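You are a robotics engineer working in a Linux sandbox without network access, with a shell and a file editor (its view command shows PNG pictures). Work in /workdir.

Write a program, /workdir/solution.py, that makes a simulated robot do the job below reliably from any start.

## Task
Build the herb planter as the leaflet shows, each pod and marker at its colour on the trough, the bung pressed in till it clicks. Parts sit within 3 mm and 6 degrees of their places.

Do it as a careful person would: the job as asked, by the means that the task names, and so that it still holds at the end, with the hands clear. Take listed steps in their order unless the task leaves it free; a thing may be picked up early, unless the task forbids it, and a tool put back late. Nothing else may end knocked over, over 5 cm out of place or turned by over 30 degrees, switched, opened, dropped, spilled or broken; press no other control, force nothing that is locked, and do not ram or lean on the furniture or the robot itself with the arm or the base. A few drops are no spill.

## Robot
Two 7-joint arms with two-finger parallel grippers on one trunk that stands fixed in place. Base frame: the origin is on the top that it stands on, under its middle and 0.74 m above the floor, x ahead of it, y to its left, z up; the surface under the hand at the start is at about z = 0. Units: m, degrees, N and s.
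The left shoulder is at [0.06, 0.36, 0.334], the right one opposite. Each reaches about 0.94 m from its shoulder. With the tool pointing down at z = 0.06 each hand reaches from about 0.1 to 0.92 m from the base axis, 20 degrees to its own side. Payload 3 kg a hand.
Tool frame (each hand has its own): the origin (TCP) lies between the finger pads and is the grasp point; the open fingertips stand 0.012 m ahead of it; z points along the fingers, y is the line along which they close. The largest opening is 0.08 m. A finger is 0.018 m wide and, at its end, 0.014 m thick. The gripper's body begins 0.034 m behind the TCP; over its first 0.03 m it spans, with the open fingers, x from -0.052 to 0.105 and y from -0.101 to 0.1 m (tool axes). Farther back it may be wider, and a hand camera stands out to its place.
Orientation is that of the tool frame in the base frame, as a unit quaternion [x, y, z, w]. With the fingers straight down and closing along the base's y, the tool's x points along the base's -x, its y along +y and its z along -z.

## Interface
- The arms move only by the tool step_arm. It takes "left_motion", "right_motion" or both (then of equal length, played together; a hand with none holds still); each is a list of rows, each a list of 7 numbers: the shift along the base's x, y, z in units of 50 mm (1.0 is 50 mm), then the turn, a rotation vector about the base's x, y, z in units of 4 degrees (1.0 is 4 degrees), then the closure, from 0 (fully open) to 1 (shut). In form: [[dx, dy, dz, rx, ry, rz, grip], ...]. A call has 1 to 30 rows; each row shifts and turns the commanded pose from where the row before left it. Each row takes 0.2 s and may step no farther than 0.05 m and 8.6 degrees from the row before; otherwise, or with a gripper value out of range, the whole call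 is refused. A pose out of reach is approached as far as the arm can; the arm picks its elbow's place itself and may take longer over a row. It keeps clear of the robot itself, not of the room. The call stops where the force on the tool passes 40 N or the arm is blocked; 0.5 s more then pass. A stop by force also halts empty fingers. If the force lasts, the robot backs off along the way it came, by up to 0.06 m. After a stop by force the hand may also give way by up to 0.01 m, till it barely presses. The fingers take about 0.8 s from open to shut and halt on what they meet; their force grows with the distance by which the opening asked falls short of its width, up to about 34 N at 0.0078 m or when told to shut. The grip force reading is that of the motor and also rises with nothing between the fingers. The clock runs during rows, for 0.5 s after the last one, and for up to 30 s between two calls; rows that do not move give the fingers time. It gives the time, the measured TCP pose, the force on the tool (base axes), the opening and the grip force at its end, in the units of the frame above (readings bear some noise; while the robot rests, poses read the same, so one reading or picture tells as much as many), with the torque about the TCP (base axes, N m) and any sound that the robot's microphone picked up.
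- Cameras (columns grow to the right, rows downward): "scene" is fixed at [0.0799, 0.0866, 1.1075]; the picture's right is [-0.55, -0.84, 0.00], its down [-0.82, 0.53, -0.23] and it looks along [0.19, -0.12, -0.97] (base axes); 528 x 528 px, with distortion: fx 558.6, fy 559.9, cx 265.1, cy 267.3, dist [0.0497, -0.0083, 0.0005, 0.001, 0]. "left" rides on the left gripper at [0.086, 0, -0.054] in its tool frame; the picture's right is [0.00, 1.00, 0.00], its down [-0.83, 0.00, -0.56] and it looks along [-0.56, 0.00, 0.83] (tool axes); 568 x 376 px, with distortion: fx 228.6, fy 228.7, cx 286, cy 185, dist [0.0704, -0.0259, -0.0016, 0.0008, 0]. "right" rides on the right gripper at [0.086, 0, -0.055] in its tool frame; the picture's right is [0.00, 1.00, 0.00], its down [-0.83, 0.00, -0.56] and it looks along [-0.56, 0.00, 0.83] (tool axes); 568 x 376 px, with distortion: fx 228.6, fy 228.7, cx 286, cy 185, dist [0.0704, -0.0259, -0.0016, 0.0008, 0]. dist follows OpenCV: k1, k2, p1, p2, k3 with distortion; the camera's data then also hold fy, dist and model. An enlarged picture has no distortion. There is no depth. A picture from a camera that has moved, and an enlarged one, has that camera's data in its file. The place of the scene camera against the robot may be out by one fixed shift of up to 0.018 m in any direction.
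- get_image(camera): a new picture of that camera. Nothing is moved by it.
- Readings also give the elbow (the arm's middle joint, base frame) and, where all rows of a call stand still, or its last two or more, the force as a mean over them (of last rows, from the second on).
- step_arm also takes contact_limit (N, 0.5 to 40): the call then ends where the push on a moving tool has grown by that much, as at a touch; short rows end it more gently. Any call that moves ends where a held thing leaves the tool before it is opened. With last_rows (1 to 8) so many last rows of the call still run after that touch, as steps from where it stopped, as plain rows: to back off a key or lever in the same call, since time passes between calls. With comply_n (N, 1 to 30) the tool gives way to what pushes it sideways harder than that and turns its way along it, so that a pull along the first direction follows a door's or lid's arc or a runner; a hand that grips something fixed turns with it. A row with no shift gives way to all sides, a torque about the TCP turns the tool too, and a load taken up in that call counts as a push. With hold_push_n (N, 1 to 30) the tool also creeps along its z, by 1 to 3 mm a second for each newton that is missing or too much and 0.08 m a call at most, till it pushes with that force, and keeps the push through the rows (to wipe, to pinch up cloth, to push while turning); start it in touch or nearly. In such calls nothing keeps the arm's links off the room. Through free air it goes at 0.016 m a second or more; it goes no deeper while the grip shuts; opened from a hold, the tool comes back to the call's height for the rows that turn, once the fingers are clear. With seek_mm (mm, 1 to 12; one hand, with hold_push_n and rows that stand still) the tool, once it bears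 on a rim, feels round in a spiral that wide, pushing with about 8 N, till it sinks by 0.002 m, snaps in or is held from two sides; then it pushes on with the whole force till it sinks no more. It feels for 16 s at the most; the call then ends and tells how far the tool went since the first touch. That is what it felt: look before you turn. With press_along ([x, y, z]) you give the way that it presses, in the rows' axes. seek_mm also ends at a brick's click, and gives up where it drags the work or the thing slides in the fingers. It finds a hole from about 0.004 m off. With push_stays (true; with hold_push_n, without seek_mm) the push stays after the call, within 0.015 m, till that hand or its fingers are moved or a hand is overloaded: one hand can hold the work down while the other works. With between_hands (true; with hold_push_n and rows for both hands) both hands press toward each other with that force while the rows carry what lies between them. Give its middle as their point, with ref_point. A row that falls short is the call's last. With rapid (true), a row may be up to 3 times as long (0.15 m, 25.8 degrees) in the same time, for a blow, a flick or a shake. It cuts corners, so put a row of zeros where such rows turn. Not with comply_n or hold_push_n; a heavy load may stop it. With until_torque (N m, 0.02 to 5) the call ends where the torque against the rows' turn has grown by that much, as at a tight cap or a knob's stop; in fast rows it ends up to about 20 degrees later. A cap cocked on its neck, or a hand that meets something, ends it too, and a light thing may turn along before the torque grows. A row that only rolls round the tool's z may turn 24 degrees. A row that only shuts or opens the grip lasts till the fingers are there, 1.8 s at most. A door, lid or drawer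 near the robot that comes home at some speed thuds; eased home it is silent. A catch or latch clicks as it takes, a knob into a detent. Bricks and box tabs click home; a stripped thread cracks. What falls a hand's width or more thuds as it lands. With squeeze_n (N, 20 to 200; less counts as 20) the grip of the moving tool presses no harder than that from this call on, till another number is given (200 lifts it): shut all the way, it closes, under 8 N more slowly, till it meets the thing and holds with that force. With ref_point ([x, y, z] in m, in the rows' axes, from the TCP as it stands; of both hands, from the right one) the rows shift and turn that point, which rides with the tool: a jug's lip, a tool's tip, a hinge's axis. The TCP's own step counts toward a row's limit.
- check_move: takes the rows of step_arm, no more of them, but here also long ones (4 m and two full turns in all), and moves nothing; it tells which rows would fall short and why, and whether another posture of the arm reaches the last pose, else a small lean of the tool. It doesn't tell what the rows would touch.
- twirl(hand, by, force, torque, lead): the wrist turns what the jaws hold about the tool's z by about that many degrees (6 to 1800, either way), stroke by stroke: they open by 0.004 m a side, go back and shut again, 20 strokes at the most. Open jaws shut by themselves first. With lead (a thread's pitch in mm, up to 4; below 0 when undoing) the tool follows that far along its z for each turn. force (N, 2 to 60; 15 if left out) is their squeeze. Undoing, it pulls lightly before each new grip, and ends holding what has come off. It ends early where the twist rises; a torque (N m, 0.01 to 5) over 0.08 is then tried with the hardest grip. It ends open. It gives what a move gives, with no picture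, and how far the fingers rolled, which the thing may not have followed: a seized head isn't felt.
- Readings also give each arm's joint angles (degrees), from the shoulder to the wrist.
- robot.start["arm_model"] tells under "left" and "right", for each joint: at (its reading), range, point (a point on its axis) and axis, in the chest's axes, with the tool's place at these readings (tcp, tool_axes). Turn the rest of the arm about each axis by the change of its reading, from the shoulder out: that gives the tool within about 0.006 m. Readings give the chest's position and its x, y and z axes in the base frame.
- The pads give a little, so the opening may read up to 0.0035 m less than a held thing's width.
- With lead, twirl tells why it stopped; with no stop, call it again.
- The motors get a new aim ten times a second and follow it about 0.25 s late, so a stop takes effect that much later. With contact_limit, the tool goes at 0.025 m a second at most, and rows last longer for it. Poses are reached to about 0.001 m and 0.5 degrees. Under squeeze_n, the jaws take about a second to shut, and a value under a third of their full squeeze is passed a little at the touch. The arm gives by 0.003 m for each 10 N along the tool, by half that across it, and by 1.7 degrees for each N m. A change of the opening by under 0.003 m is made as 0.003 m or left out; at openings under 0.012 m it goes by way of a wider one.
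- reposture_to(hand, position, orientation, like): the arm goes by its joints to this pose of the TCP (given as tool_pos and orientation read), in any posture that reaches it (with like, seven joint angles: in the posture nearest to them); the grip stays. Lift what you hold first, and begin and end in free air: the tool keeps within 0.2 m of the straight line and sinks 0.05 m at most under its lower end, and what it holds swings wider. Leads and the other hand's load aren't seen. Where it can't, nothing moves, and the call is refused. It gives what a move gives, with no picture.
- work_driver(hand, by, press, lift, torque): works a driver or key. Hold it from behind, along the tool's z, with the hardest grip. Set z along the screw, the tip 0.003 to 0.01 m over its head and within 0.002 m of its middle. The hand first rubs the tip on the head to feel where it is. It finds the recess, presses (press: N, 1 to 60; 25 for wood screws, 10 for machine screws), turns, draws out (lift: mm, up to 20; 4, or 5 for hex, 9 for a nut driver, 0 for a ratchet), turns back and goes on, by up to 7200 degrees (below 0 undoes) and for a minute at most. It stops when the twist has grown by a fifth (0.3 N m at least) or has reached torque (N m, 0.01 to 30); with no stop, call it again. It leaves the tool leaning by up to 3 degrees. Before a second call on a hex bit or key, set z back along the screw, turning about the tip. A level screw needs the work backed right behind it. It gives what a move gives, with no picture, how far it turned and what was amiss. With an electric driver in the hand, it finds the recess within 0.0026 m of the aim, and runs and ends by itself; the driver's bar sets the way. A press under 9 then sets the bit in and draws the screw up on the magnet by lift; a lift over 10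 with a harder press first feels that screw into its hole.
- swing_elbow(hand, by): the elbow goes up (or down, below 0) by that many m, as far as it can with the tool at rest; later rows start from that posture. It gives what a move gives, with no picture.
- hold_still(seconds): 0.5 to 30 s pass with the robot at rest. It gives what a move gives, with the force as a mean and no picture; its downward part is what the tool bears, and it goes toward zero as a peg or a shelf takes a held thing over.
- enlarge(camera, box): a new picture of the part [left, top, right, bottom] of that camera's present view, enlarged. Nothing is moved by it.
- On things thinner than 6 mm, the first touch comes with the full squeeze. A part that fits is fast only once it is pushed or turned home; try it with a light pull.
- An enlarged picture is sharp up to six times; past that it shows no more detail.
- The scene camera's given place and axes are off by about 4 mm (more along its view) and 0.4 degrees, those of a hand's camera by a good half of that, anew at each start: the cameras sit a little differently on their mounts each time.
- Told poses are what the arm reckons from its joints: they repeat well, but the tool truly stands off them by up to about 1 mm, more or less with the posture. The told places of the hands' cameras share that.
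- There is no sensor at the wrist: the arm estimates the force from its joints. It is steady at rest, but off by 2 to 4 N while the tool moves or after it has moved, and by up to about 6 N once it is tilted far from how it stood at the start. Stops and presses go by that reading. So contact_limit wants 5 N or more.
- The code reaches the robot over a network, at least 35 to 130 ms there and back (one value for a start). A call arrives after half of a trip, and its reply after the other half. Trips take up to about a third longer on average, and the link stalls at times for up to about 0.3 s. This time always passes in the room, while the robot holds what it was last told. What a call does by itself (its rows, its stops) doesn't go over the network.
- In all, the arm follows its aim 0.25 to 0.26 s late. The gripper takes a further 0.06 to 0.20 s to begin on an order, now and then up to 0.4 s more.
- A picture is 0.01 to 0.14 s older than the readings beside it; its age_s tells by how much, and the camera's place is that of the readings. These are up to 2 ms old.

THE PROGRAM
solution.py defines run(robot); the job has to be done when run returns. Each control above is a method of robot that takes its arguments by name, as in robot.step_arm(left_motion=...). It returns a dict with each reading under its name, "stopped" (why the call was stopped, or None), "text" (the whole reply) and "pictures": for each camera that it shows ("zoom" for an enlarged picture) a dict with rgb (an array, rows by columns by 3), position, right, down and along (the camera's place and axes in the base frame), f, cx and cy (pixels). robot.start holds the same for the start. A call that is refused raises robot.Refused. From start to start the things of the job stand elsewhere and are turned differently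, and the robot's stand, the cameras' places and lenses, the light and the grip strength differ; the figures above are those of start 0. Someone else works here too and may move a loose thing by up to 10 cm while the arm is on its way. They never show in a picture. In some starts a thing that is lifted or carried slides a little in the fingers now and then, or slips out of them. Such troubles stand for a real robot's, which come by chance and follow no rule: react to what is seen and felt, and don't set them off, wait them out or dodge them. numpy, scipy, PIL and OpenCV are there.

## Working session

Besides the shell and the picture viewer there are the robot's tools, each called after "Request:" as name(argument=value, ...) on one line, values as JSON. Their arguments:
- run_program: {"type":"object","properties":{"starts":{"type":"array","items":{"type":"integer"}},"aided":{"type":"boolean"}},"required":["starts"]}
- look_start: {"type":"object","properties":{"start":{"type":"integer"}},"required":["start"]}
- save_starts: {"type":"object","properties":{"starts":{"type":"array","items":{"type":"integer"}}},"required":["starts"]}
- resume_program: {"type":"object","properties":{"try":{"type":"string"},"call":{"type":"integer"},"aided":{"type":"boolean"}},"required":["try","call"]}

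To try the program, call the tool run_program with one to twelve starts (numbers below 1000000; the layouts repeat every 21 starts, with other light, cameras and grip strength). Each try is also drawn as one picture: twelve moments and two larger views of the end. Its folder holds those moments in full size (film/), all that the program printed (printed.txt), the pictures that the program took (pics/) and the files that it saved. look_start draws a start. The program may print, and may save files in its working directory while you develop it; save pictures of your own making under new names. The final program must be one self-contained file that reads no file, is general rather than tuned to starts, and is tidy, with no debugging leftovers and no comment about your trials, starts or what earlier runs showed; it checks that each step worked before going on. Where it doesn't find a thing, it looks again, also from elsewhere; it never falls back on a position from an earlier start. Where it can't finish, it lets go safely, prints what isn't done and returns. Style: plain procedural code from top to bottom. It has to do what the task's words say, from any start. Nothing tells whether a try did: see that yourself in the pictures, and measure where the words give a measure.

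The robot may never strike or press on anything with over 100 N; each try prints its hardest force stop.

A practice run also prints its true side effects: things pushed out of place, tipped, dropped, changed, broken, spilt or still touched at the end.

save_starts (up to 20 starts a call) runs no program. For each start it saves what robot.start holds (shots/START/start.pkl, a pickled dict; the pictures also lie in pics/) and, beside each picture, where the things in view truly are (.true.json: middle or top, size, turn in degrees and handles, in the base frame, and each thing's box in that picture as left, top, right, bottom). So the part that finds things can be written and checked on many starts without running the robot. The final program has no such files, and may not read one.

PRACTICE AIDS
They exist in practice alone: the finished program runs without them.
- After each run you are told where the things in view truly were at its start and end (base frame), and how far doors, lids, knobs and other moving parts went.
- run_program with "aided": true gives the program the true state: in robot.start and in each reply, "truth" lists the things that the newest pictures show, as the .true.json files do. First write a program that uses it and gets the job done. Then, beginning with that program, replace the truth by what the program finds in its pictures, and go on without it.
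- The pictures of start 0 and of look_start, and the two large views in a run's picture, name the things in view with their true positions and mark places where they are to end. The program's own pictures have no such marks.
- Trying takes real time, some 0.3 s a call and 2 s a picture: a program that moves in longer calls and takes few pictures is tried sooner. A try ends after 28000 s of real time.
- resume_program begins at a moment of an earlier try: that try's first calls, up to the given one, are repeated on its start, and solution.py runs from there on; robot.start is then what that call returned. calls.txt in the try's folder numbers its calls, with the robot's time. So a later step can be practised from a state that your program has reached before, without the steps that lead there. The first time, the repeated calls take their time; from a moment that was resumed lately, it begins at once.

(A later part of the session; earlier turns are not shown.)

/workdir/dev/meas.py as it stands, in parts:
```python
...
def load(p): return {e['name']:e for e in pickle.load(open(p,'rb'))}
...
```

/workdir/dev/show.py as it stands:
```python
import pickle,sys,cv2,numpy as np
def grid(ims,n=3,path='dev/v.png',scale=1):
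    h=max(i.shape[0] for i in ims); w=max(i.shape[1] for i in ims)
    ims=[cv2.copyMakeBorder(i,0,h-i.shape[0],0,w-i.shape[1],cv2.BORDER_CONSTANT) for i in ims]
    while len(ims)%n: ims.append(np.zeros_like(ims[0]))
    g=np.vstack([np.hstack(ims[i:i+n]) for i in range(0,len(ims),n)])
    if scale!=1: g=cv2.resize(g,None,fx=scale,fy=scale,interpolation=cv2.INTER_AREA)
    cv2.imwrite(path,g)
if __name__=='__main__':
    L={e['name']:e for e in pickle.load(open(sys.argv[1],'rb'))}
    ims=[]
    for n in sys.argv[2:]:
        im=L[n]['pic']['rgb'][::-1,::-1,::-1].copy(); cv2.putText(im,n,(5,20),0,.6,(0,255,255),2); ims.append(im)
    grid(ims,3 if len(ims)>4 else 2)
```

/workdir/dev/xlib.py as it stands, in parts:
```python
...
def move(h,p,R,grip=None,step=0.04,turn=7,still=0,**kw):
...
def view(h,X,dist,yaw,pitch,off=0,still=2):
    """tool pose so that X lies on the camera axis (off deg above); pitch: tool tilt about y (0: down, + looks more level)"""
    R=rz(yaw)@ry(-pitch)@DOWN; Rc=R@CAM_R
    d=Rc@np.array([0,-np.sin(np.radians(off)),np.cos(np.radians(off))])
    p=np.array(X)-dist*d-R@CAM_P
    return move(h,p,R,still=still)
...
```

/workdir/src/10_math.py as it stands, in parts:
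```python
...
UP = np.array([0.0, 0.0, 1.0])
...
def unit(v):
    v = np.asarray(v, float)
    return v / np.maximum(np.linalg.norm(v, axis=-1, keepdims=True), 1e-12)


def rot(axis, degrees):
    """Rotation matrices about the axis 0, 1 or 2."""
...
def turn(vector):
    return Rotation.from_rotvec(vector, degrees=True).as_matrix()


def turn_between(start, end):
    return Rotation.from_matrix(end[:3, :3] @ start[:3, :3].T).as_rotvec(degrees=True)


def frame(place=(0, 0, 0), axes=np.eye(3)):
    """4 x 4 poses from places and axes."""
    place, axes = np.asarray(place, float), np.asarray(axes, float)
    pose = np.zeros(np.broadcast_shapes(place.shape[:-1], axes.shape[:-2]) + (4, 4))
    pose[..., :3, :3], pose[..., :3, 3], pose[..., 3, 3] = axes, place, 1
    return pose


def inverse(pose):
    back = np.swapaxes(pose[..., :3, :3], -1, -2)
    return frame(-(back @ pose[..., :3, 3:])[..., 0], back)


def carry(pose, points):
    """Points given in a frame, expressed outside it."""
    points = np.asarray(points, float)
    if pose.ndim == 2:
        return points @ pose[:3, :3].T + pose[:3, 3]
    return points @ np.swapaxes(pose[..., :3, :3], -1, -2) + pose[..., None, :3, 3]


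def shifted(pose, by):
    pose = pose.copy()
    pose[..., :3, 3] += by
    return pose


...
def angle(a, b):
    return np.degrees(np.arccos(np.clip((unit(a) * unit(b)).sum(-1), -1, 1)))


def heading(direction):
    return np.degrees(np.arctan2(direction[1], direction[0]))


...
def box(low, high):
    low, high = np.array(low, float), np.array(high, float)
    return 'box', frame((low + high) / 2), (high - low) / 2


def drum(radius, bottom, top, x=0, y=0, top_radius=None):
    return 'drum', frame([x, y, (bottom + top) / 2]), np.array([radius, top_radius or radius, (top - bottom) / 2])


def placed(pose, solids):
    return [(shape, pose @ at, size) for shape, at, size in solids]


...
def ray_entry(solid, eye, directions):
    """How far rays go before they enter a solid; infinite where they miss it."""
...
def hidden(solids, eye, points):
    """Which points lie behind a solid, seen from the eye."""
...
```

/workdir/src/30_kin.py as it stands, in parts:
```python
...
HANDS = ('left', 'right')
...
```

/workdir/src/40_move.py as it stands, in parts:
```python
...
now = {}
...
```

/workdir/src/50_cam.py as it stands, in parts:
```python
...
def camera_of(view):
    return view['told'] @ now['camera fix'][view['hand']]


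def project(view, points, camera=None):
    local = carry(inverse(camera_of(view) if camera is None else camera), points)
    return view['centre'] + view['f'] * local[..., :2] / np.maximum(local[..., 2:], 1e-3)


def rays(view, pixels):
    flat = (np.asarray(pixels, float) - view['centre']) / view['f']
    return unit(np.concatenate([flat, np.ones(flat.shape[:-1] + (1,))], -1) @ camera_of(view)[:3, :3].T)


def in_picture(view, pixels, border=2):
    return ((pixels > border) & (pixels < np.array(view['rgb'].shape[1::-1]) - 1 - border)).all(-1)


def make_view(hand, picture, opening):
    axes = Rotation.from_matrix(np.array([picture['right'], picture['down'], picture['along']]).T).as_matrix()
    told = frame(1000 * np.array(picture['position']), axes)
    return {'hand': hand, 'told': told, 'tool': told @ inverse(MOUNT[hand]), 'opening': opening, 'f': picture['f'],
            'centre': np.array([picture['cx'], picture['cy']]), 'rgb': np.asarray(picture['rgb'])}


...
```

View /workdir/dev/v.png

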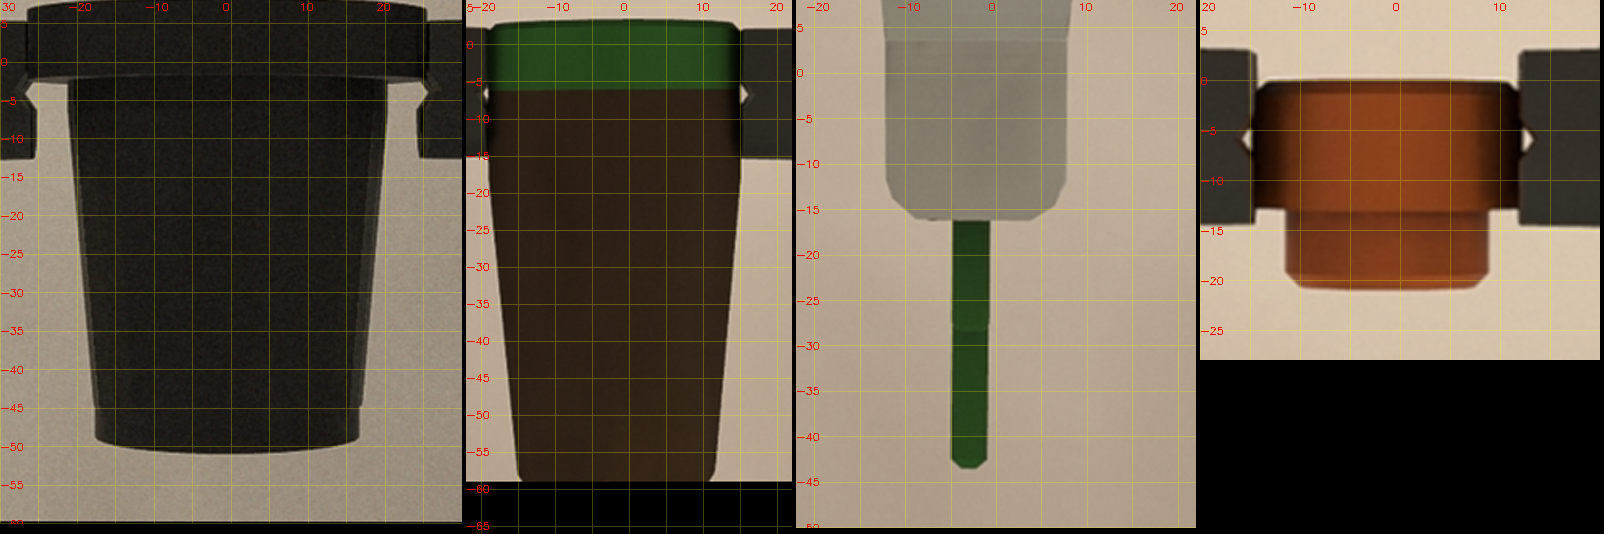

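```bash
cd /workdir && cat > src/20_parts.py <<'E'
# ---------------------------------------------------------------- the kit

HERBS = ('green', 'purple', 'yellow')
TOP = 72.0
MAT_TOP = 10.0
PITCH = 66.0


def slab(length, width, bottom, top, x=0, y=0):
    return box([x - length / 2, y - width / 2, bottom], [x + length / 2, y + width / 2, top])


def hole(radius, height, x=0, y=0):
    return 'mark', drum(radius, height - 0.02, height + 0.02, x, y)


# Each kind of part as coloured pieces, standing upright on its own origin. A mark is drawn on a face.
PIECES = {
    'trough': [('trough', slab(330, 105, TOP - 0.1, TOP)), ('mark', slab(200.7, 58.7, TOP, TOP + 0.02, 0, 8)),
               hole(7.18, TOP, -148, 8), hole(7.18, TOP, 148, 8), hole(10.9, TOP, -121, -30), hole(10.07, TOP, 121, -30)]
    + [('mark', slab(12.5, 4.5, TOP, TOP + 0.02, k * PITCH, -39)) for k in (-1, 0, 1)],
    'plate': [('cream', slab(200, 58, 0, 15))] + [hole(21.4, z, k * PITCH) for k in (-1, 0, 1) for z in (0, 15)],
    'basket': [('black', drum(26, 47, 55)), ('black', drum(21, 43, 47)), ('black', drum(17, 0, 43, top_radius=21)),
               hole(17.5, 55)],
    'dome': [('cream', drum(8, 39, 52)), ('cream', drum(8, 52, 53, top_radius=7)), ('clear', drum(29.5, 0, 34)),
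             ('clear', drum(29.5, 34, 39, top_radius=24))],
    'bung': [('orange', drum(13.75, 8, 20)), ('orange', drum(13.75, 20, 21, top_radius=12.75)),
             ('orange', drum(10.6, 1.5, 8)), ('orange', drum(9.1, 0, 1.5, top_radius=10.6))],
    'tube': [('teal', drum(9.8, 0, 84))],
    'float': [('red', drum(6.25, 78, 100)), ('red', drum(2.5, 22, 78)), ('white', drum(6.5, 0, 22))],
    'post': [('wood', drum(7, 3, 158)), ('wood', drum(5.5, 0, 3, top_radius=7)), ('wood', drum(4, 158, 170))],
    'bar': [('white', slab(330, 32, 0, 13)), ('mark', slab(241, 8, 13, 13.02))]
    + [hole(4.57, z, x) for x in (-148, 148) for z in (0, 13)],
}
for herb in HERBS:
    PIECES[herb + ' pod'] = [(herb, drum(17.3, 55, 62)), (herb, drum(17.3, 62, 63, top_radius=16.3)),
                             ('brown', drum(17, 43, 55)), ('brown', drum(13.4, 0, 43, top_radius=17))]
    PIECES[herb + ' marker'] = [(herb, slab(34, 4, 16, 46)), (herb, slab(12, 4, 0, 16))]
E
cat > src/60_fit.py <<'E'
# ---------------------------------------------------------------- fitting a part's outline to pictures

def piece_edges(solid, eye):
    """Points and directions along the rims, edges and outlines of one solid."""
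    shape, at, size = solid
    lines, points, tangents = [], [], []
    heights = [-size[2], size[2]] if size[2] > 0.1 else [size[2]]
    if shape == 'box':
        corners = np.array([(-1, -1), (1, -1), (1, 1), (-1, 1)]) * size[:2]
        lines += [([*corners[k - 1], z], [*corners[k], z]) for k in range(4) for z in heights]
        lines += [([*corner, -size[2]], [*corner, size[2]]) for corner in corners]
    else:
        for z in heights:
            radius = size[int(z > 0)]
            around = np.linspace(0, 2 * np.pi, int(14 + 1.3 * radius), endpoint=False)
            points.append(np.stack([radius * np.cos(around), radius * np.sin(around), np.full(len(around), z)], 1))
            tangents.append(np.stack([-np.sin(around), np.cos(around), 0 * around], 1))
        x, y, z = (eye - at[:3, 3]) @ at[:3, :3]
        cosine = (size[:2].mean() + z * (size[1] - size[0]) / (2 * size[2])) / np.hypot(x, y)
        if abs(cosine) < 1:
            for a in np.arctan2(y, x) + np.array([-1, 1]) * np.arccos(cosine):
                lines.append([[r * np.cos(a), r * np.sin(a), z] for r, z in zip(size[:2], (-size[2], size[2]))])
    for start, end in np.array(lines):
        length = np.linalg.norm(end - start)
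        if length > 3:
            count = int(1.6 * length ** 0.55)
            points.append(start + ((np.arange(count) + 1) / (count + 1))[:, None] * (end - start))
            tangents.append(np.tile((end - start) / length, (count, 1)))
    return carry(at, np.vstack(points)), np.vstack(tangents) @ at[:3, :3].T


def outline(kind, pose, eye):
    """The edges of a part that show from the eye: points, tangents, outward normals and the colour inside."""
    colours = np.array([colour for colour, _ in PIECES[kind]] + ['none'])
    solids = placed(pose, [solid for _, solid in PIECES[kind]])
    edges = [piece_edges(solid, eye) for solid in solids]
    owner = np.concatenate([[k] * len(points) for k, (points, _) in enumerate(edges)])
    points, tangents = (np.vstack(column) for column in zip(*edges))
    normals = unit(np.cross(points - eye, tangents))
    probes = unit(np.vstack([points - 0.15 * normals, points + 0.15 * normals]) - eye)
    ranges = np.linalg.norm(points - eye, axis=1)
    depths = np.array([ray_entry(solid, eye, probes) for solid in solids] + [np.full(len(probes), 1e6)])
    first, depths = depths.argmin(0).reshape(2, -1), depths.min(0).reshape(2, -1)
    flipped = first[0] != owner
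    normals[flipped] *= -1
    inner, outer = np.where(flipped, first[::-1], first)
    beyond = np.where(flipped, depths[0], depths[1]) - ranges
    keep = (inner == owner) & (beyond > -0.8) & ((colours[inner] != colours[outer]) | (beyond > 12))
    return points[keep], tangents[keep], normals[keep], colours[owner][keep]


def hand_solids(tool, opening):
    """The gripper, for telling what it hides."""
    solids = [box([-22, -102, -110], [22, 102, -33]), box([-54, -18, -90], [-28, 18, -43])]
    for side in (1, -1):
        solids += [slab(21, 17, -7, 13, 0, side * (opening / 2 + 6.5)), slab(22, 18, -19, -7, 0, side * (opening / 2 + 14)),
                   slab(22, 22, -34, -19, 0, side * (opening / 2 + 17))]
    return placed(tool, solids)


def edge_candidates(view, kind, pose, hiders, reach):
    """For each visible edge point of a part, the four likeliest steps in the picture within reach (mm) of it."""
    camera = camera_of(view)
    eye = camera[:3, 3]
    points, tangents, normals, colours = outline(kind, pose, eye)
    keep = in_picture(view, project(view, points, camera), 3) & ((points - eye) @ camera[:3, 2] > 20)
    keep[keep] = ~hidden(hiders + hand_solids(view['tool'], view['opening']), eye, points[keep] + 0.7 * normals[keep])
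    if keep.sum() < 4:
        return None
    points, tangents, normals, colours = points[keep], tangents[keep], normals[keep], colours[keep]
    pixels = project(view, points, camera)
    across = (project(view, points + 0.1 * normals, camera) - pixels) * 10
    along = unit(project(view, points + 0.1 * tangents, camera) - pixels)
    pixel_size = 1 / np.linalg.norm(across, axis=1)
    count = int(np.clip(reach / np.median(pixel_size), 4, 60) / 0.7) + 4
    offsets = 0.7 * np.arange(-count, count + 1) * pixel_size[:, None]
    grid = pixels[:, None] + offsets[..., None] * across[:, None]
    profile = sum(cv2.remap(view['smooth'], np.float32(grid + k * along[:, None]), None, cv2.INTER_LINEAR,
                            borderMode=cv2.BORDER_REPLICATE) for k in (-1.3, 0, 1.3)) / 3
    slope = np.linalg.norm(profile[:, 2:] - profile[:, :-2], axis=2)
    before, middle, after = slope[:, 2:-4], slope[:, 3:-3], slope[:, 4:-2]
    places = offsets[:, 4:-4] + 0.35 * pixel_size[:, None] * np.clip((before - after) / (before - 2 * middle + after - 1e-6), -1, 1)
    inside, outside = profile[:, 1:-7], profile[:, 7:-1]
    contrast = middle / (profile[:, 4:-4].mean(2) + 25)
    weights = np.zeros(middle.shape)
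    for colour in set(colours):
        rows = colours == colour
        weights[rows] = edge_weight(view, colour, contrast[rows], inside[rows], outside[rows])
    weights *= (middle > before) & (middle >= after)
    best = np.argsort(-weights * np.exp(-0.3 * (places / reach) ** 2), axis=1)[:, :4]
    return {'points': points, 'normals': normals, 'places': np.take_along_axis(places, best, 1),
            'weights': np.take_along_axis(weights, best, 1), 'blur': np.hypot(0.6 * pixel_size, 0.12)}


def joined(matches):
    return {key: np.concatenate([match[key] for match in matches]) for key in matches[0]}


def motion_rates(match, pivot):
    """How each edge point moves outward with the shifts and turns of a frame."""
    lever = np.cross(match['points'] - pivot[:3, 3], match['normals'])
    return np.hstack([match['normals'] @ pivot[:3, :3], np.radians(lever @ pivot[:3, :3])])


def agreement(match, moves, width):
    """For each set of outward moves and each edge point, how well its candidates agree with the move."""
    misses = (match['places'] - moves[..., None]) / np.hypot(match['blur'], width)[:, None]
    return match['weights'] / (1 + 0.5 * misses ** 2) ** 2


def search_motion(match, rates, spread, slack):
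    """The motion within its spread that most edge points agree on, by narrowing random trials."""
    chance = np.random.default_rng(1)
    some = slice(None, None, 1 + len(rates) // 260)
    match, rates = {key: value[some] for key, value in match.items()}, rates[some]
    middle, scatter = np.zeros(len(spread)), np.diag(spread ** 2)
    for _ in range(5):
        trials = chance.multivariate_normal(middle, scatter, 350, method='cholesky')
        trials[0] = middle
        width = np.hypot(slack, 0.35 * np.sqrt(((rates @ scatter) * rates).sum(1).mean()))
        scores = agreement(match, trials @ rates.T, width).max(-1).mean(-1) * (1 - 0.012 * ((trials / spread) ** 2).sum(1))
        elite = trials[np.argsort(-scores)[:18]]
        middle, scatter = elite[:9].mean(0), np.cov(elite.T) + 0.08 * scatter
    return middle


def settle_motion(match, rates, spread, motion, origin, slack):
    """Robust least squares from a first motion; gives the motion and its covariance."""
    index = np.arange(len(rates))
    for width in slack + np.array([0.8, 0.5, 0.3, 0.15, 0.05, 0, 0]):
        votes = agreement(match, rates @ motion, width)
        pick = votes.argmax(1)
        weights = votes[index, pick] / (match['blur'] ** 2 + slack ** 2) * min(1, 60 / len(rates))
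        information = rates.T @ (weights[:, None] * rates) + np.diag(spread ** -2)
        motion = np.linalg.solve(information, rates.T @ (weights * match['places'][index, pick]) + origin / spread ** 2)
    return motion, np.linalg.inv(information)


def fit(views, kind, pose, spread, hiders, pivot=None, slack=0.3):
    """Fits a part to pictures from a first pose, which may be off by spread (three shifts, three turns of the
    pivot frame). Gives the pose, the share of its outline that is seen, and how many points could be seen."""
    spread = np.array(spread, float)
    pivot = frame(carry(pose, middle_of(kind))) if pivot is None else pivot
    total, score, count = np.zeros(6), 0, 0
    reach = 2 * spread[:3].max() + np.radians(2 * spread[3:].max()) * min(span_of(kind), 120) / 2 + 1
    for stage, reach in enumerate((reach, reach / 3 + 1, 1.5)):
        matches = [edge_candidates(view, kind, pose, hiders, reach) for view in views]
        matches = [match for match in matches if match]
        if not matches:
            return pose, 0, 0
        match = joined(matches)
        rates = motion_rates(match, pivot)
        motion = search_motion(match, rates, spread / (1 + 2 * stage), slack) if stage < 2 else np.zeros(6)
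        motion, _ = settle_motion(match, rates, spread, motion, -total, slack)
        step = pivot @ frame(motion[:3], turn(motion[3:])) @ inverse(pivot)
        pose, pivot, total = step @ pose, shifted(pivot, pivot[:3, :3] @ motion[:3]), total + motion
        score, count = agreement(match, rates @ motion, slack + 0.15).max(1).mean(), len(rates)
    return pose, score, count
E
cat >> src/20_parts.py <<'E'


def solids_of(kind):
    return [solid for colour, solid in PIECES[kind] if colour != 'mark']


def corners_of(kind):
    """The corners of the box that just holds a part."""
    halves = [(at[:3, 3], size if shape == 'box' else np.array([size[:2].max(), size[:2].max(), size[2]]))
              for shape, at, size in solids_of(kind)]
    ends = np.min([middle - half for middle, half in halves], 0), np.max([middle + half for middle, half in halves], 0)
    return np.array([[ends[i][0], ends[j][1], ends[k][2]] for i in (0, 1) for j in (0, 1) for k in (0, 1)])


def middle_of(kind):
    return corners_of(kind).mean(0)


def span_of(kind):
    return np.ptp(corners_of(kind), axis=0).max()
E
python3 - <<'E'
import pickle
V,t=pickle.load(open('/workdir/runs/012_start9/survey.pkl','rb'))
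print(V[0][0].keys()); 
for x in t: print({k:v for k,v in x.items() if k!='box'})
E
ls shots/9/pics; python3 -c "
import json
for c in ('left','right','scene'):
  print([x['name'] for x in json.load(open('/workdir/shots/9/pics/000_%s.true.json'%c))['things']])"
```

```text
dict_keys(['hand', 'told', 'tool', 'opening', 'f', 'centre', 'rgb'])
{'name': 'herb planter trough', 'centre': [0.362, -0.175, 0.041], 'size': [0.33, 0.105, 0.062], 'yaw': -89.0, 'tilt': 0, 'foot_top_z': [0.01, 0.072]}
{'name': 'pot plate', 'centre': [0.248, -0.177, 0.018], 'size': [0.2, 0.058, 0.015], 'yaw': -89.0, 'tilt': 0, 'foot_top_z': [0.01, 0.025]}
{'name': 'pot basket', 'centre': [0.181, -0.42, 0.022], 'size': [0.052, 0.052, 0.055], 'yaw': -41.0, 'tilt': 79, 'foot_top_z': [-0.013, 0.057]}
{'name': 'seedling dome', 'centre': [0.284, -0.525, 0.037], 'size': [0.059, 0.059, 0.053], 'yaw': -95.0, 'tilt': 0, 'foot_top_z': [0.01, 0.063]}
{'name': 'basil pod', 'centre': [0.341, 0.05, 0.042], 'size': [0.035, 0.035, 0.063], 'yaw': -89.0, 'tilt': 0, 'foot_top_z': [0.01, 0.073]}
{'name': 'basil marker', 'centre': [0.305, 0.114, 0.034], 'size': [0.034, 0.004, 0.046], 'yaw': -89.0, 'tilt': 0, 'foot_top_z': [0.011, 0.057]}
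{'name': 'pot basket', 'centre': [0.351, -0.409, 0.038], 'size': [0.052, 0.052, 0.055], 'yaw': -129.0, 'tilt': 0, 'foot_top_z': [0.01, 0.065]}
{'name': 'seedling dome', 'centre': [0.366, -0.547, 0.037], 'size': [0.059, 0.059, 0.053], 'yaw': -8.0, 'tilt': 0, 'foot_top_z': [0.01, 0.063]}
{'name': 'thyme pod', 'centre': [0.469, 0.028, 0.042], 'size': [0.035, 0.035, 0.063], 'yaw': 80.0, 'tilt': 0, 'foot_top_z': [0.01, 0.073]}
{'name': 'thyme marker', 'centre': [0.36, 0.115, 0.034], 'size': [0.034, 0.004, 0.046], 'yaw': -89.0, 'tilt': 0, 'foot_top_z': [0.011, 0.057]}
{'name': 'pot basket', 'centre': [0.456, -0.409, 0.038], 'size': [0.052, 0.052, 0.055], 'yaw': -89.0, 'tilt': 0, 'foot_top_z': [0.01, 0.065]}
{'name': 'seedling dome', 'centre': [0.515, -0.523, 0.037], 'size': [0.059, 0.059, 0.053], 'yaw': 16.0, 'tilt': 0, 'foot_top_z': [0.01, 0.063]}
{'name': 'chives pod', 'centre': [0.17, -0.035, 0.016], 'size': [0.035, 0.035, 0.063], 'yaw': -92.0, 'tilt': 85, 'foot_top_z': [-0.011, 0.043]}
{'name': 'chives marker', 'centre': [0.25, 0.114, 0.034], 'size': [0.034, 0.004, 0.046], 'yaw': -89.0, 'tilt': 0, 'foot_top_z': [0.011, 0.057]}
{'name': 'gauge tube', 'centre': [0.265, 0.179, 0.052], 'size': [0.02, 0.02, 0.084], 'yaw': -89.0, 'tilt': 0, 'foot_top_z': [0.01, 0.094]}
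{'name': 'level float', 'centre': [0.33, 0.18, 0.06], 'size': [0.013, 0.013, 0.1], 'yaw': -89.0, 'tilt': 0, 'foot_top_z': [0.01, 0.11]}
000_left.json
000_left.png
000_left.true.json
000_right.json
000_right.png
000_right.true.json
000_scene.json
000_scene.png
000_scene.true.json
['herb planter trough', 'pot plate', 'pot basket', 'seedling dome', 'basil pod', 'basil marker', 'pot basket', 'seedling dome', 'thyme pod', 'thyme marker', 'pot basket', 'seedling dome', 'chives pod', 'chives marker', 'gauge tube', 'level float']
['herb planter trough', 'pot plate', 'pot basket', 'seedling dome', 'basil pod', 'basil marker', 'pot basket', 'seedling dome', 'thyme pod', 'thyme marker', 'pot basket', 'seedling dome', 'chives pod', 'chives marker', 'gauge tube', 'level float']
['herb planter trough', 'pot plate', 'pot basket', 'seedling dome', 'basil pod', 'basil marker', 'pot basket', 'seedling dome', 'thyme pod', 'thyme marker', 'pot basket', 'seedling dome', 'chives pod', 'chives marker', 'gauge tube', 'level float']
```

```bash
cd /workdir && sed -i 's/min(1, 60 \/ len(rates))/min(1, 3 * len(spread) ** 2 \/ len(rates))/' src/60_fit.py && sed -i "s/'rgb': np.asarray(picture\['rgb'\])}/'rgb': np.asarray(picture['rgb']),\n            'smooth': cv2.GaussianBlur(np.float32(picture['rgb']), (0, 0), 0.7)}/" src/50_cam.py && cat >> src/60_fit.py <<'E'


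def calibrate(views, trough):
    """Finds the trough's pose together with how each hand's camera sits on its mount."""
    spread = np.array([8, 8, 0.5, 0.1, 0.1, 3] + [2, 2, 2, 0.3, 0.3, 0.3] * 2)
    total = np.zeros(18)
    for reach, slack in ((10, 3), (6, 1.5), (3, 0.6), (2, 0.3)):
        matches, rates = [], []
        for view in views:
            match = edge_candidates(view, 'trough', trough, [], reach)
            if match:
                own = -motion_rates(match, camera_of(view))
                matches.append(match)
                rates.append(np.hstack([motion_rates(match, trough)] + [own * (view['hand'] == hand) for hand in HANDS]))
        motion, _ = settle_motion(joined(matches), np.vstack(rates), spread, np.zeros(18), -total, slack)
        total += motion
        steps = [frame(step[:3], turn(step[3:])) for step in motion.reshape(3, 6)]
        trough = trough @ steps[0]
        for hand, step in zip(HANDS, steps[1:]):
            now['camera fix'][hand] = now['camera fix'][hand] @ step
    return trough
E
cat > dev/lib.py <<'E'
import glob,pickle,sys,time
sys.path.insert(0,'/workdir/dev')
from show import grid
for _f in sorted(glob.glob('/workdir/src/*.py')): exec(compile(open(_f).read(),_f,'exec'))
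np.set_printoptions(precision=2,suppress=True,linewidth=170)
STARTS=[0,1,3,4,5,6,8,9,11,12,14,17]
def reset():
    now.clear(); now['camera fix']={h:np.eye(4) for h in HANDS}
def prep(v):
    v['smooth']=cv2.GaussianBlur(np.float32(v['rgb']),(0,0),0.7); return v
def survey_of(s):
    V,t=pickle.load(open(f'/workdir/runs/012_start{s}/survey.pkl','rb'))
    return [prep(v) for p in V for v in p],t
def kind_of(n):
    for a,b in (('basil','green'),('thyme','purple'),('chives','yellow')):
        if a in n: return n.replace(a,b)
    return n.split()[-1]
def draw(v,items,hiders=(),flip=True,scale=1):
    im=cv2.resize(v['rgb'][:,:,::-1].copy(),None,fx=scale,fy=scale,interpolation=cv2.INTER_CUBIC)
    for kind,pose in items:
        eye=camera_of(v)[:3,3]; P,T,N,C=outline(kind,pose,eye)
        P=P[(P-eye)@camera_of(v)[:3,2]>10]
        if len(P): P=P[~hidden(list(hiders)+hand_solids(v['tool'],v['opening']),eye,P)]
        for a in (project(v,P)+.5)*scale-.5:
            if abs(a).max()<5000: cv2.circle(im,(int(a[0]*16),int(a[1]*16)),14,(255,0,255),-1,cv2.LINE_AA,4)
    return im[::-1,::-1].copy() if flip else im
def pv(p): return np.concatenate([p[:3,3],[angle(p[:3,2],UP),heading(p[:3,0])]])
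E
cat > dev/c1.py <<'E'
exec(open('/workdir/dev/lib.py').read())
def edge_weight(view,colour,contrast,inside,outside): return contrast**2/(contrast**2+0.08**2)
OUT={}
for s in STARTS:
    reset(); V,t=survey_of(s); t0=time.time()
    T=frame(np.array(t[0]['centre'])*[1000,1000,0],rot(2,t[0]['yaw']))
    T=calibrate(V,T)
    print(s,pv(T)-[*(np.array(t[0]['centre'])*[1000,1000,0]),0,t[0]['yaw']],[np.r_[f[:3,3],turn_between(np.eye(4),f)] for f in now['camera fix'].values()],fit(V,'trough',T,[1,1,1,.2,.2,.2],[])[1:],round(time.time()-t0,1))
    things=[]
    for x in t[1:]:
        if x['tilt']<8: things.append([kind_of(x['name']),frame(np.array(x['centre'])*1000-[0,0,x['size'][2]*500],rot(2,x['yaw']))])
    things+=[['post',T@frame([u,72,10])] for u in (-290,-355)]+[['bar',T@frame([0,117.3,49])]]
    out=[]
    for i,(k,p) in enumerate(things):
        hid=placed(T,[slab(330,105,0,72)])+[q for j,(kk,pp) in enumerate(things) if j!=i for q in placed(pp,solids_of(kk))]
        q,sc,n=fit(V,k,p,[1.5,1.5,1,2,2,2],hid); out.append((k,q,hid))
        if s in(0,3): print('   ',k,pv(q)-pv(p),round(sc,2),n)
    OUT[s]=(T,dict(now['camera fix']),out)
pickle.dump(OUT,open('dev/fits.pkl','wb'))
E
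time python3 dev/c1.py
```

```text
0 [-0.58  1.33  0.17  0.05 -0.26] [array([ 1.71, -1.03, -1.6 , -0.09, -0.17,  0.13]), array([-1.98,  2.8 , -2.59, -0.05, -0.06,  0.1 ])] (np.float64(0.8443469565581264), 4361) 0.5
    plate [-0.76  1.43 -0.59  0.73  0.34] 0.74 2296
    basket [-1.57  1.27 -0.81  0.72  0.  ] 0.6 934
    dome [-0.85  2.7  -0.23  0.51  0.  ] 0.64 671
    green pod [ 0.74  0.48  0.04  1.11 -0.  ] 0.51 653
    green marker [ 0.5   0.07 -0.26  1.69 -0.47] 0.54 346
    basket [-0.78  0.84 -0.8   0.78  0.  ] 0.62 885
    dome [-1.16  2.13 -0.64  0.39 -0.  ] 0.69 753
    purple pod [-0.28  1.15  0.21  1.24 -0.  ] 0.7 581
    purple marker [-0.64 -0.25 -0.25  2.31 -1.16] 0.52 340
    basket [-1.03  1.34 -0.77  0.24  0.  ] 0.49 935
    dome [-1.88  1.27 -0.85  0.5   0.  ] 0.75 764
    yellow pod [ 0.23  1.17  0.26  0.44 -0.  ] 0.7 873
    yellow marker [-0.09  1.94  0.03  0.79  0.95] 0.62 327
    tube [ 1.55 -4.07  0.12  3.98 -0.01] 0.54 221
    float [-0.02  2.7   0.2   1.22 -0.  ] 0.62 305
    post [ 0.03 -0.28 -0.3   0.09 -0.  ] 0.59 402
    post [ 0.08  0.38 -0.31  0.45 -0.  ] 0.63 241
    bar [-0.36  0.09  0.65  0.41 -0.04] 0.7 2644
1 [-1.89  1.29 -0.23  0.21 -0.18] [array([ 0.3 , -1.07,  2.88, -0.05,  0.13,  0.06]), array([-2.75,  2.31,  1.05, -0.01,  0.33, -0.24])] (np.float64(0.7595436202513054), 4301) 0.4
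3 [-1.31  1.32  0.27  0.15  0.31] [array([ 0.53, -1.49, -3.38, -0.05, -0.03,  0.  ]), array([-0.78,  0.78, -1.13,  0.07,  0.19, -0.08])] (np.float64(0.7974615429230035), 4230) 0.5
    plate [-1.43  1.62 -0.54  0.51  0.3 ] 0.73 2569
    basket [-1.01  1.79 -0.94  0.73 -0.  ] 0.54 1023
    dome [-1.49  0.59 -0.    0.04  0.  ] 0.55 752
    green pod [ 0.13  0.45  0.16  0.81 -0.  ] 0.53 655
    green marker [-0.89  1.03  0.06  0.51 -0.25] 0.53 335
    basket [-1.2   2.35 -0.74  0.74 -0.  ] 0.43 1055
    dome [-0.43  0.47 -0.93  0.17  0.  ] 0.63 818
    purple pod [-0.19  1.55 -0.39  0.78 -0.  ] 0.69 626
    purple marker [-2.   -0.36 -0.09  2.25 -0.29] 0.54 323
    basket [-1.16  1.75 -1.09  0.44 -0.  ] 0.47 1005
    yellow pod [-1.26  2.33  0.56  1.4   0.  ] 0.74 617
    yellow marker [-1.91  1.45  0.3   1.19  1.54] 0.57 303
    tube [ 0.76 -2.73 -0.76  3.7  -0.03] 0.56 192
    float [-0.76  1.95  0.82  0.76 -0.  ] 0.64 299
    post [-0.15 -0.92 -0.93  0.16  0.  ] 0.6 408
    post [-0.02 -0.2  -1.62  0.06  0.  ] 0.64 216
    bar [ 0.01 -0.03  0.65  0.01  0.08] 0.72 2548
4 [-0.39 -1.64  0.04  0.19  0.17] [array([ 0.42,  2.03,  0.35,  0.14,  0.1 , -0.43]), array([ 1.33,  1.77,  0.09,  0.08, -0.14, -0.2 ])] (np.float64(0.885069657125597), 4336) 0.5
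5 [-1.4   0.54  0.19  0.08 -0.08] [array([ 0.13,  1.89, -5.14, -0.04,  0.03,  0.13]), array([ 1.04,  2.91,  3.41,  0.07, -0.02,  0.11])] (np.float64(0.7821742972519127), 4347) 0.5
6 [ 0.56  2.06  0.26  0.07 -0.22] [array([ 1.11,  0.64, -3.71, -0.28, -0.15,  0.36]), array([-2.43,  0.61, -2.39,  0.23, -0.04,  0.19])] (np.float64(0.8022724535462634), 4283) 0.5
8 [ 0.9 -0.6  0.7  0.1  0.1] [array([ 0.46, -0.29, -0.1 , -0.15, -0.12,  0.  ]), array([ 1.14,  0.31,  0.72,  0.24, -0.16,  0.21])] (np.float64(0.7641475491439162), 4280) 0.5
9 [ 0.37 -1.43 -0.08  0.22 -0.22] [array([-0.14,  0.5 ,  2.85,  0.24, -0.09, -0.36]), array([ 0.9 ,  3.18,  0.52,  0.09,  0.03, -0.26])] (np.float64(0.84538036410507), 4230) 0.5
11 [ 0.08 -0.73  0.18  0.11  0.12] [array([-0.35, -0.72, -5.41,  0.02, -0.29, -0.13]), array([ 2.12,  1.41,  3.64, -0.06, -0.18, -0.1 ])] (np.float64(0.8197849585955015), 4281) 0.5
12 [-1.77  0.04 -0.6   0.07  0.22] [array([-1.47, -1.2 ,  2.41, -0.03,  0.11, -0.28]), array([ 1.16,  4.09,  0.44,  0.32,  0.11, -0.31])] (np.float64(0.7997387549943231), 4259) 0.5
14 [ 0.71  0.41  1.06  0.13 -0.37] [array([ 1.56, -0.77,  1.49, -0.05, -0.07, -0.13]), array([-2.23,  0.83,  0.55,  0.07,  0.13,  0.14])] (np.float64(0.8232232181292626), 4279) 0.4
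17 [-0.61 -2.6   0.37  0.13  0.08] [array([-0.7 , -0.94,  0.56, -0.06,  0.48, -0.42]), array([ 0.56,  3.48,  2.06,  0.16,  0.01, -0.49])] (np.float64(0.6929269667190125), 4254) 0.4
real	0m32.283s
user	0m44.162s
sys	0m0.480s
```

```bash
cd /workdir && cat > dev/c2.py <<'E'
exec(open('/workdir/dev/lib.py').read())
F=pickle.load(open('dev/fits.pkl','rb'))
S=[]
for s in STARTS:
    V,t=survey_of(s); T,fix,out=F[s]; now['camera fix']=fix
    pcs=[('trough',placed(T,[slab(330,105,10,72)])[0]),('mat',placed(T,[box([-400,-141,0],[385,158,10])])[0]),('table',box([150,-650,-5],[520,450,0])),('mark',placed(T,[slab(204,62,72,72.1,0,8)])[0])]
    pcs+=[('holder',q) for q in placed(T,[drum(13,10,28,-290,72),drum(13,10,28,-355,72),drum(12,10,28,-355,-28),drum(15,10,28,-355,-93)]+[slab(42,14,10,27,-290,v) for v in (2,-53,-108)]+[drum(22,10,20,-225,v) for v in (-92.5,-17.5,57.5)])]
    for k,p,_ in out: pcs+=[(c,placed(p,[q])[0]) for c,q in PIECES[k]]
    names=np.array([c for c,_ in pcs]+['none'])
    for iv,v in enumerate(V):
        g=np.stack(np.meshgrid(np.arange(0,568,2),np.arange(0,377,2)),-1); d=rays(v,g.reshape(-1,2)); eye=camera_of(v)[:3,3]
        D=np.array([ray_entry(q,eye,d) for _,q in pcs]+[np.full(len(d),1e6)]); lab=names[D.argmin(0)].reshape(g.shape[:2])
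        im=v['smooth'][::2,::2]
        for c in set(names):
            m=cv2.erode((lab==c).astype(np.uint8),np.ones((3,3)))>0
            if m.sum()>2: 
                px=im[m]; S.append((s,v['hand'],iv,str(c),px[np.random.permutation(len(px))[:150]]))
pickle.dump(S,open('dev/cols.pkl','wb'))
E
time python3 dev/c2.py; python3 -c "import matplotlib; print(matplotlib.__version__)"; cat > dev/c3.py <<'E'
import pickle,numpy as np
np.set_printoptions(precision=2,suppress=True,linewidth=170)
S=pickle.load(open('dev/cols.pkl','rb'))
def lc(p): l=np.log(p+8); return np.stack([l[:,0]-l[:,1],l[:,2]-l[:,1],l.mean(1)],1)
for s in sorted({x[0] for x in S}):
  for h in('left','right'):
    print(s,h[0],*[(c,np.median(lc(np.vstack([x[4] for x in S if x[:2]==(s,h) and x[3]==c])),0)) for c in('trough','mat','table','white')])
E
python3 dev/c3.py | sed 's/array//g'
```

```text
0 l ('trough', ([-0.03, -0.25,  5.13], dtype=float32)) ('mat', ([-0.1 ,  0.04,  4.85], dtype=float32)) ('table', ([ 0.02, -0.09,  5.11], dtype=float32)) ('white', ([-0.  , -0.01,  5.45], dtype=float32))
0 r ('trough', ([-0.01, -0.24,  5.2 ], dtype=float32)) ('mat', ([-0.08,  0.03,  4.9 ], dtype=float32)) ('table', ([ 0.04, -0.1 ,  5.06], dtype=float32)) ('white', ([ 0.02, -0.01,  5.52], dtype=float32))
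1 l ('trough', ([-0.  , -0.28,  5.02], dtype=float32)) ('mat', ([-0.07,  0.02,  4.68], dtype=float32)) ('table', ([ 0.05, -0.11,  4.92], dtype=float32)) ('white', ([ 0.04, -0.08,  5.46], dtype=float32))
1 r ('trough', ([ 0.02, -0.32,  5.01], dtype=float32)) ('mat', ([-0.06, -0.03,  4.66], dtype=float32)) ('table', ([ 0.07, -0.17,  4.86], dtype=float32)) ('white', ([ 0.06, -0.12,  5.45], dtype=float32))
3 l ('trough', ([-0.03, -0.28,  5.1 ], dtype=float32)) ('mat', ([-0.11,  0.01,  4.78], dtype=float32)) ('table', ([ 0.02, -0.12,  5.02], dtype=float32)) ('white', ([ 0.01, -0.07,  5.53], dtype=float32))
3 r ('trough', ([-0.03, -0.27,  5.05], dtype=float32)) ('mat', ([-0.11,  0.02,  4.71], dtype=float32)) ('table', ([ 0.02, -0.12,  4.9 ], dtype=float32)) ('white', ([ 0.01, -0.06,  5.44], dtype=float32))
4 l ('trough', ([-0.03, -0.26,  5.07], dtype=float32)) ('mat', ([-0.11,  0.05,  4.83], dtype=float32)) ('table', ([ 0.02, -0.08,  5.12], dtype=float32)) ('white', ([ 0.  , -0.01,  5.54], dtype=float32))
4 r ('trough', ([-0.06, -0.23,  5.19], dtype=float32)) ('mat', ([-0.13,  0.05,  4.85], dtype=float32)) ('table', ([-0.  , -0.08,  5.1 ], dtype=float32)) ('white', ([ 0.  , -0.  ,  5.57], dtype=float32))
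5 l ('trough', ([-0.03, -0.29,  5.17], dtype=float32)) ('mat', ([-0.1 ,  0.01,  4.87], dtype=float32)) ('table', ([ 0.02, -0.12,  5.12], dtype=float32)) ('white', ([ 0.  , -0.03,  5.56], dtype=float32))
5 r ('trough', ([-0.02, -0.3 ,  5.25], dtype=float32)) ('mat', ([-0.1 , -0.01,  4.91], dtype=float32)) ('table', ([ 0.03, -0.14,  5.09], dtype=float32)) ('white', ([ 0.  , -0.  ,  5.57], dtype=float32))
6 l ('trough', ([ 0.02, -0.3 ,  5.21], dtype=float32)) ('mat', ([-0.05,  0.01,  4.91], dtype=float32)) ('table', ([ 0.07, -0.12,  5.22], dtype=float32)) ('white', ([ 0.  , -0.01,  5.56], dtype=float32))
6 r ('trough', ([ 0.02, -0.3 ,  5.17], dtype=float32)) ('mat', ([-0.04, -0.01,  4.84], dtype=float32)) ('table', ([ 0.08, -0.13,  5.14], dtype=float32)) ('white', ([ 0.  , -0.05,  5.55], dtype=float32))
8 l ('trough', ([-0.07, -0.23,  5.16], dtype=float32)) ('mat', ([-0.15,  0.06,  4.85], dtype=float32)) ('table', ([-0.02, -0.07,  5.11], dtype=float32)) ('white', ([-0.  , -0.  ,  5.57], dtype=float32))
8 r ('trough', ([-0.06, -0.22,  5.23], dtype=float32)) ('mat', ([-0.14,  0.06,  4.89], dtype=float32)) ('table', ([-0.01, -0.07,  5.09], dtype=float32)) ('white', ([-0.  , -0.  ,  5.57], dtype=float32))
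9 l ('trough', ([-0.  , -0.3 ,  4.94], dtype=float32)) ('mat', ([-0.08,  0.  ,  4.62], dtype=float32)) ('table', ([ 0.05, -0.13,  4.91], dtype=float32)) ('white', ([ 0.05, -0.11,  5.42], dtype=float32))
9 r ('trough', ([-0.01, -0.26,  5.  ], dtype=float32)) ('mat', ([-0.08,  0.03,  4.68], dtype=float32)) ('table', ([ 0.05, -0.11,  4.77], dtype=float32)) ('white', ([ 0.05, -0.08,  5.45], dtype=float32))
11 l ('trough', ([-0.01, -0.28,  5.02], dtype=float32)) ('mat', ([-0.09,  0.03,  4.73], dtype=float32)) ('table', ([ 0.04, -0.11,  5.01], dtype=float32)) ('white', ([ 0.02, -0.07,  5.5 ], dtype=float32))
11 r ('trough', ([-0.02, -0.26,  5.13], dtype=float32)) ('mat', ([-0.09,  0.03,  4.76], dtype=float32)) ('table', ([ 0.04, -0.11,  4.96], dtype=float32)) ('white', ([ 0.  , -0.04,  5.55], dtype=float32))
12 l ('trough', ([-0.04, -0.26,  5.01], dtype=float32)) ('mat', ([-0.11,  0.04,  4.71], dtype=float32)) ('table', ([ 0.02, -0.09,  5.  ], dtype=float32)) ('white', ([ 0.02, -0.06,  5.48], dtype=float32))
12 r ('trough', ([-0.02, -0.31,  5.16], dtype=float32)) ('mat', ([-0.09, -0.01,  4.84], dtype=float32)) ('table', ([ 0.04, -0.14,  5.03], dtype=float32)) ('white', ([ 0.  , -0.05,  5.55], dtype=float32))
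14 l ('trough', ([-0.03, -0.26,  5.18], dtype=float32)) ('mat', ([-0.1 ,  0.04,  4.86], dtype=float32)) ('table', ([ 0.03, -0.1 ,  5.13], dtype=float32)) ('white', ([ 0.  , -0.  ,  5.57], dtype=float32))
14 r ('trough', ([-0.04, -0.24,  5.18], dtype=float32)) ('mat', ([-0.12,  0.04,  4.87], dtype=float32)) ('table', ([ 0.01, -0.1 ,  4.96], dtype=float32)) ('white', ([ 0.  , -0.  ,  5.57], dtype=float32))
17 l ('trough', ([-0.04, -0.28,  4.96], dtype=float32)) ('mat', ([-0.11,  0.02,  4.65], dtype=float32)) ('table', ([ 0.01, -0.11,  4.93], dtype=float32)) ('white', ([ 0.  , -0.06,  5.41], dtype=float32))
17 r ('trough', ([-0.02, -0.29,  5.09], dtype=float32)) ('mat', ([-0.09,  0.  ,  4.73], dtype=float32)) ('table', ([ 0.04, -0.14,  4.93], dtype=float32)) ('white', ([ 0.03, -0.09,  5.5 ], dtype=float32))
real	0m45.925s
user	0m45.301s
sys	0m0.568s
Traceback (most recent call last):
  File "<string>", line 1, in <module>
    import matplotlib; print(matplotlib.__version__)
    ^^^^^^^^^^^^^^^^^
ModuleNotFoundError: No module named 'matplotlib'
```

```bash
cd /workdir && cat > dev/c3.py <<'E'
import pickle,numpy as np,cv2
np.set_printoptions(precision=2,suppress=True,linewidth=170)
S=pickle.load(open('dev/cols.pkl','rb'))
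def lc(p): l=np.log(p+8); return np.stack([l[:,0]-l[:,1],l[:,2]-l[:,1],l.mean(1)],1)
W={(s,h):np.median(lc(np.vstack([x[4] for x in S if x[:2]==(s,h) and x[3]=='trough'])),0)-[-.025,-.27,5.1] for s,h in {x[:2] for x in S}}
ims=[]
for c in sorted({x[3] for x in S}):
    if c=='none': continue
    px=np.vstack([x[4] for x in S if x[3]==c]); v=np.vstack([lc(x[4])-W[x[:2]]*[1,1,0] for x in S if x[3]==c])
    print(c.ljust(7),len(v),*np.percentile(v,[5,25,50,75,95],axis=0).T)
    im=np.full((420,280,3),255,np.uint8)
    for k in np.arange(-2,2,.5): cv2.line(im,(int(90+k*100),0),(int(90+k*100),280),(200,200,200) if k else (0,0,0)); cv2.line(im,(0,int(110-k*100)),(280,int(110-k*100)),(200,200,200) if k else (0,0,0))
    i=np.random.permutation(len(v))[:6000]
    im[np.clip(110-v[i,1]*100,0,279).astype(int),np.clip(90+v[i,0]*100,0,279).astype(int)]=px[i,::-1]*.8
    im[np.clip(280+(5.7-v[i,2])*45,0,419).astype(int),np.clip(90-v[i,1]*100,0,279).astype(int)]=px[i,::-1]*.8
    cv2.putText(im,c,(150,20),0,.6,(0,0,255),1); cv2.rectangle(im,(0,0),(279,419),0); ims.append(im)
import sys; sys.path.insert(0,'dev'); from show import grid
grid(ims,6)
E
python3 dev/c3.py
```

```text
black   19726 [-0.08  0.02  0.06  0.07  0.1 ] [-0.16 -0.1  -0.09 -0.07  0.  ] [3.23 3.55 4.07 4.53 4.85]
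brown   12399 [0.12 0.18 0.21 0.24 0.27] [-0.35 -0.28 -0.24 -0.21 -0.14] [3.01 3.29 3.46 3.62 3.84]
clear   14723 [-0.16 -0.14 -0.11 -0.07 -0.  ] [-0.09 -0.02  0.03  0.06  0.08] [4.06 4.28 4.53 4.7  4.86]
cream   25709 [-0.    0.05  0.08  0.1   0.13] [-0.26 -0.22 -0.2  -0.18 -0.09] [4.58 5.   5.33 5.45 5.53]
green   13195 [-0.58 -0.56 -0.55 -0.53 -0.39] [-0.77 -0.73 -0.71 -0.69 -0.51] [3.86 4.48 4.63 4.75 4.84]
holder  17390 [-0.17 -0.13 -0.11 -0.09 -0.07] [0.   0.02 0.03 0.05 0.08] [3.51 3.94 4.4  4.65 4.89]
mark    28800 [-0.08 -0.04 -0.03  0.01  0.09] [-0.46 -0.31 -0.27 -0.11  0.01] [2.53 3.83 4.6  4.96 5.21]
mat     28800 [-0.12 -0.11 -0.1  -0.09 -0.05] [-0.05  0.01  0.02  0.03  0.05] [3.87 4.56 4.77 4.9  5.02]
purple  10888 [0.29 0.43 0.44 0.45 0.48] [0.41 0.51 0.53 0.54 0.57] [3.99 4.81 4.92 5.02 5.12]
red     972 [0.98 1.07 1.11 1.15 1.2 ] [-0.32 -0.29 -0.26 -0.23 -0.18] [4.   4.19 4.38 4.65 4.76]
table   28608 [-0.04  0.02  0.03  0.03  0.05] [-0.15 -0.12 -0.11 -0.1  -0.05] [4.24 4.75 5.   5.12 5.23]
teal    4719 [-0.4  -0.33 -0.26 -0.19 -0.14] [-0.06 -0.03  0.06  0.1   0.12] [3.74 4.09 4.34 4.64 4.86]
trough  28800 [-0.08 -0.03 -0.03 -0.01  0.01] [-0.33 -0.29 -0.27 -0.23 -0.15] [4.01 4.84 5.1  5.22 5.4 ]
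white   28800 [-0.04 -0.    0.01  0.03  0.04] [-0.13 -0.07 -0.05 -0.03  0.03] [4.63 5.44 5.52 5.57 5.57]
wood    7806 [0.23 0.26 0.28 0.3  0.32] [-0.56 -0.51 -0.48 -0.44 -0.38] [4.19 4.39 4.55 4.72 5.01]
yellow  11363 [0.1  0.21 0.25 0.26 0.3 ] [-1.42 -1.32 -1.24 -1.12 -0.95] [3.91 4.41 4.79 4.95 5.13]
```

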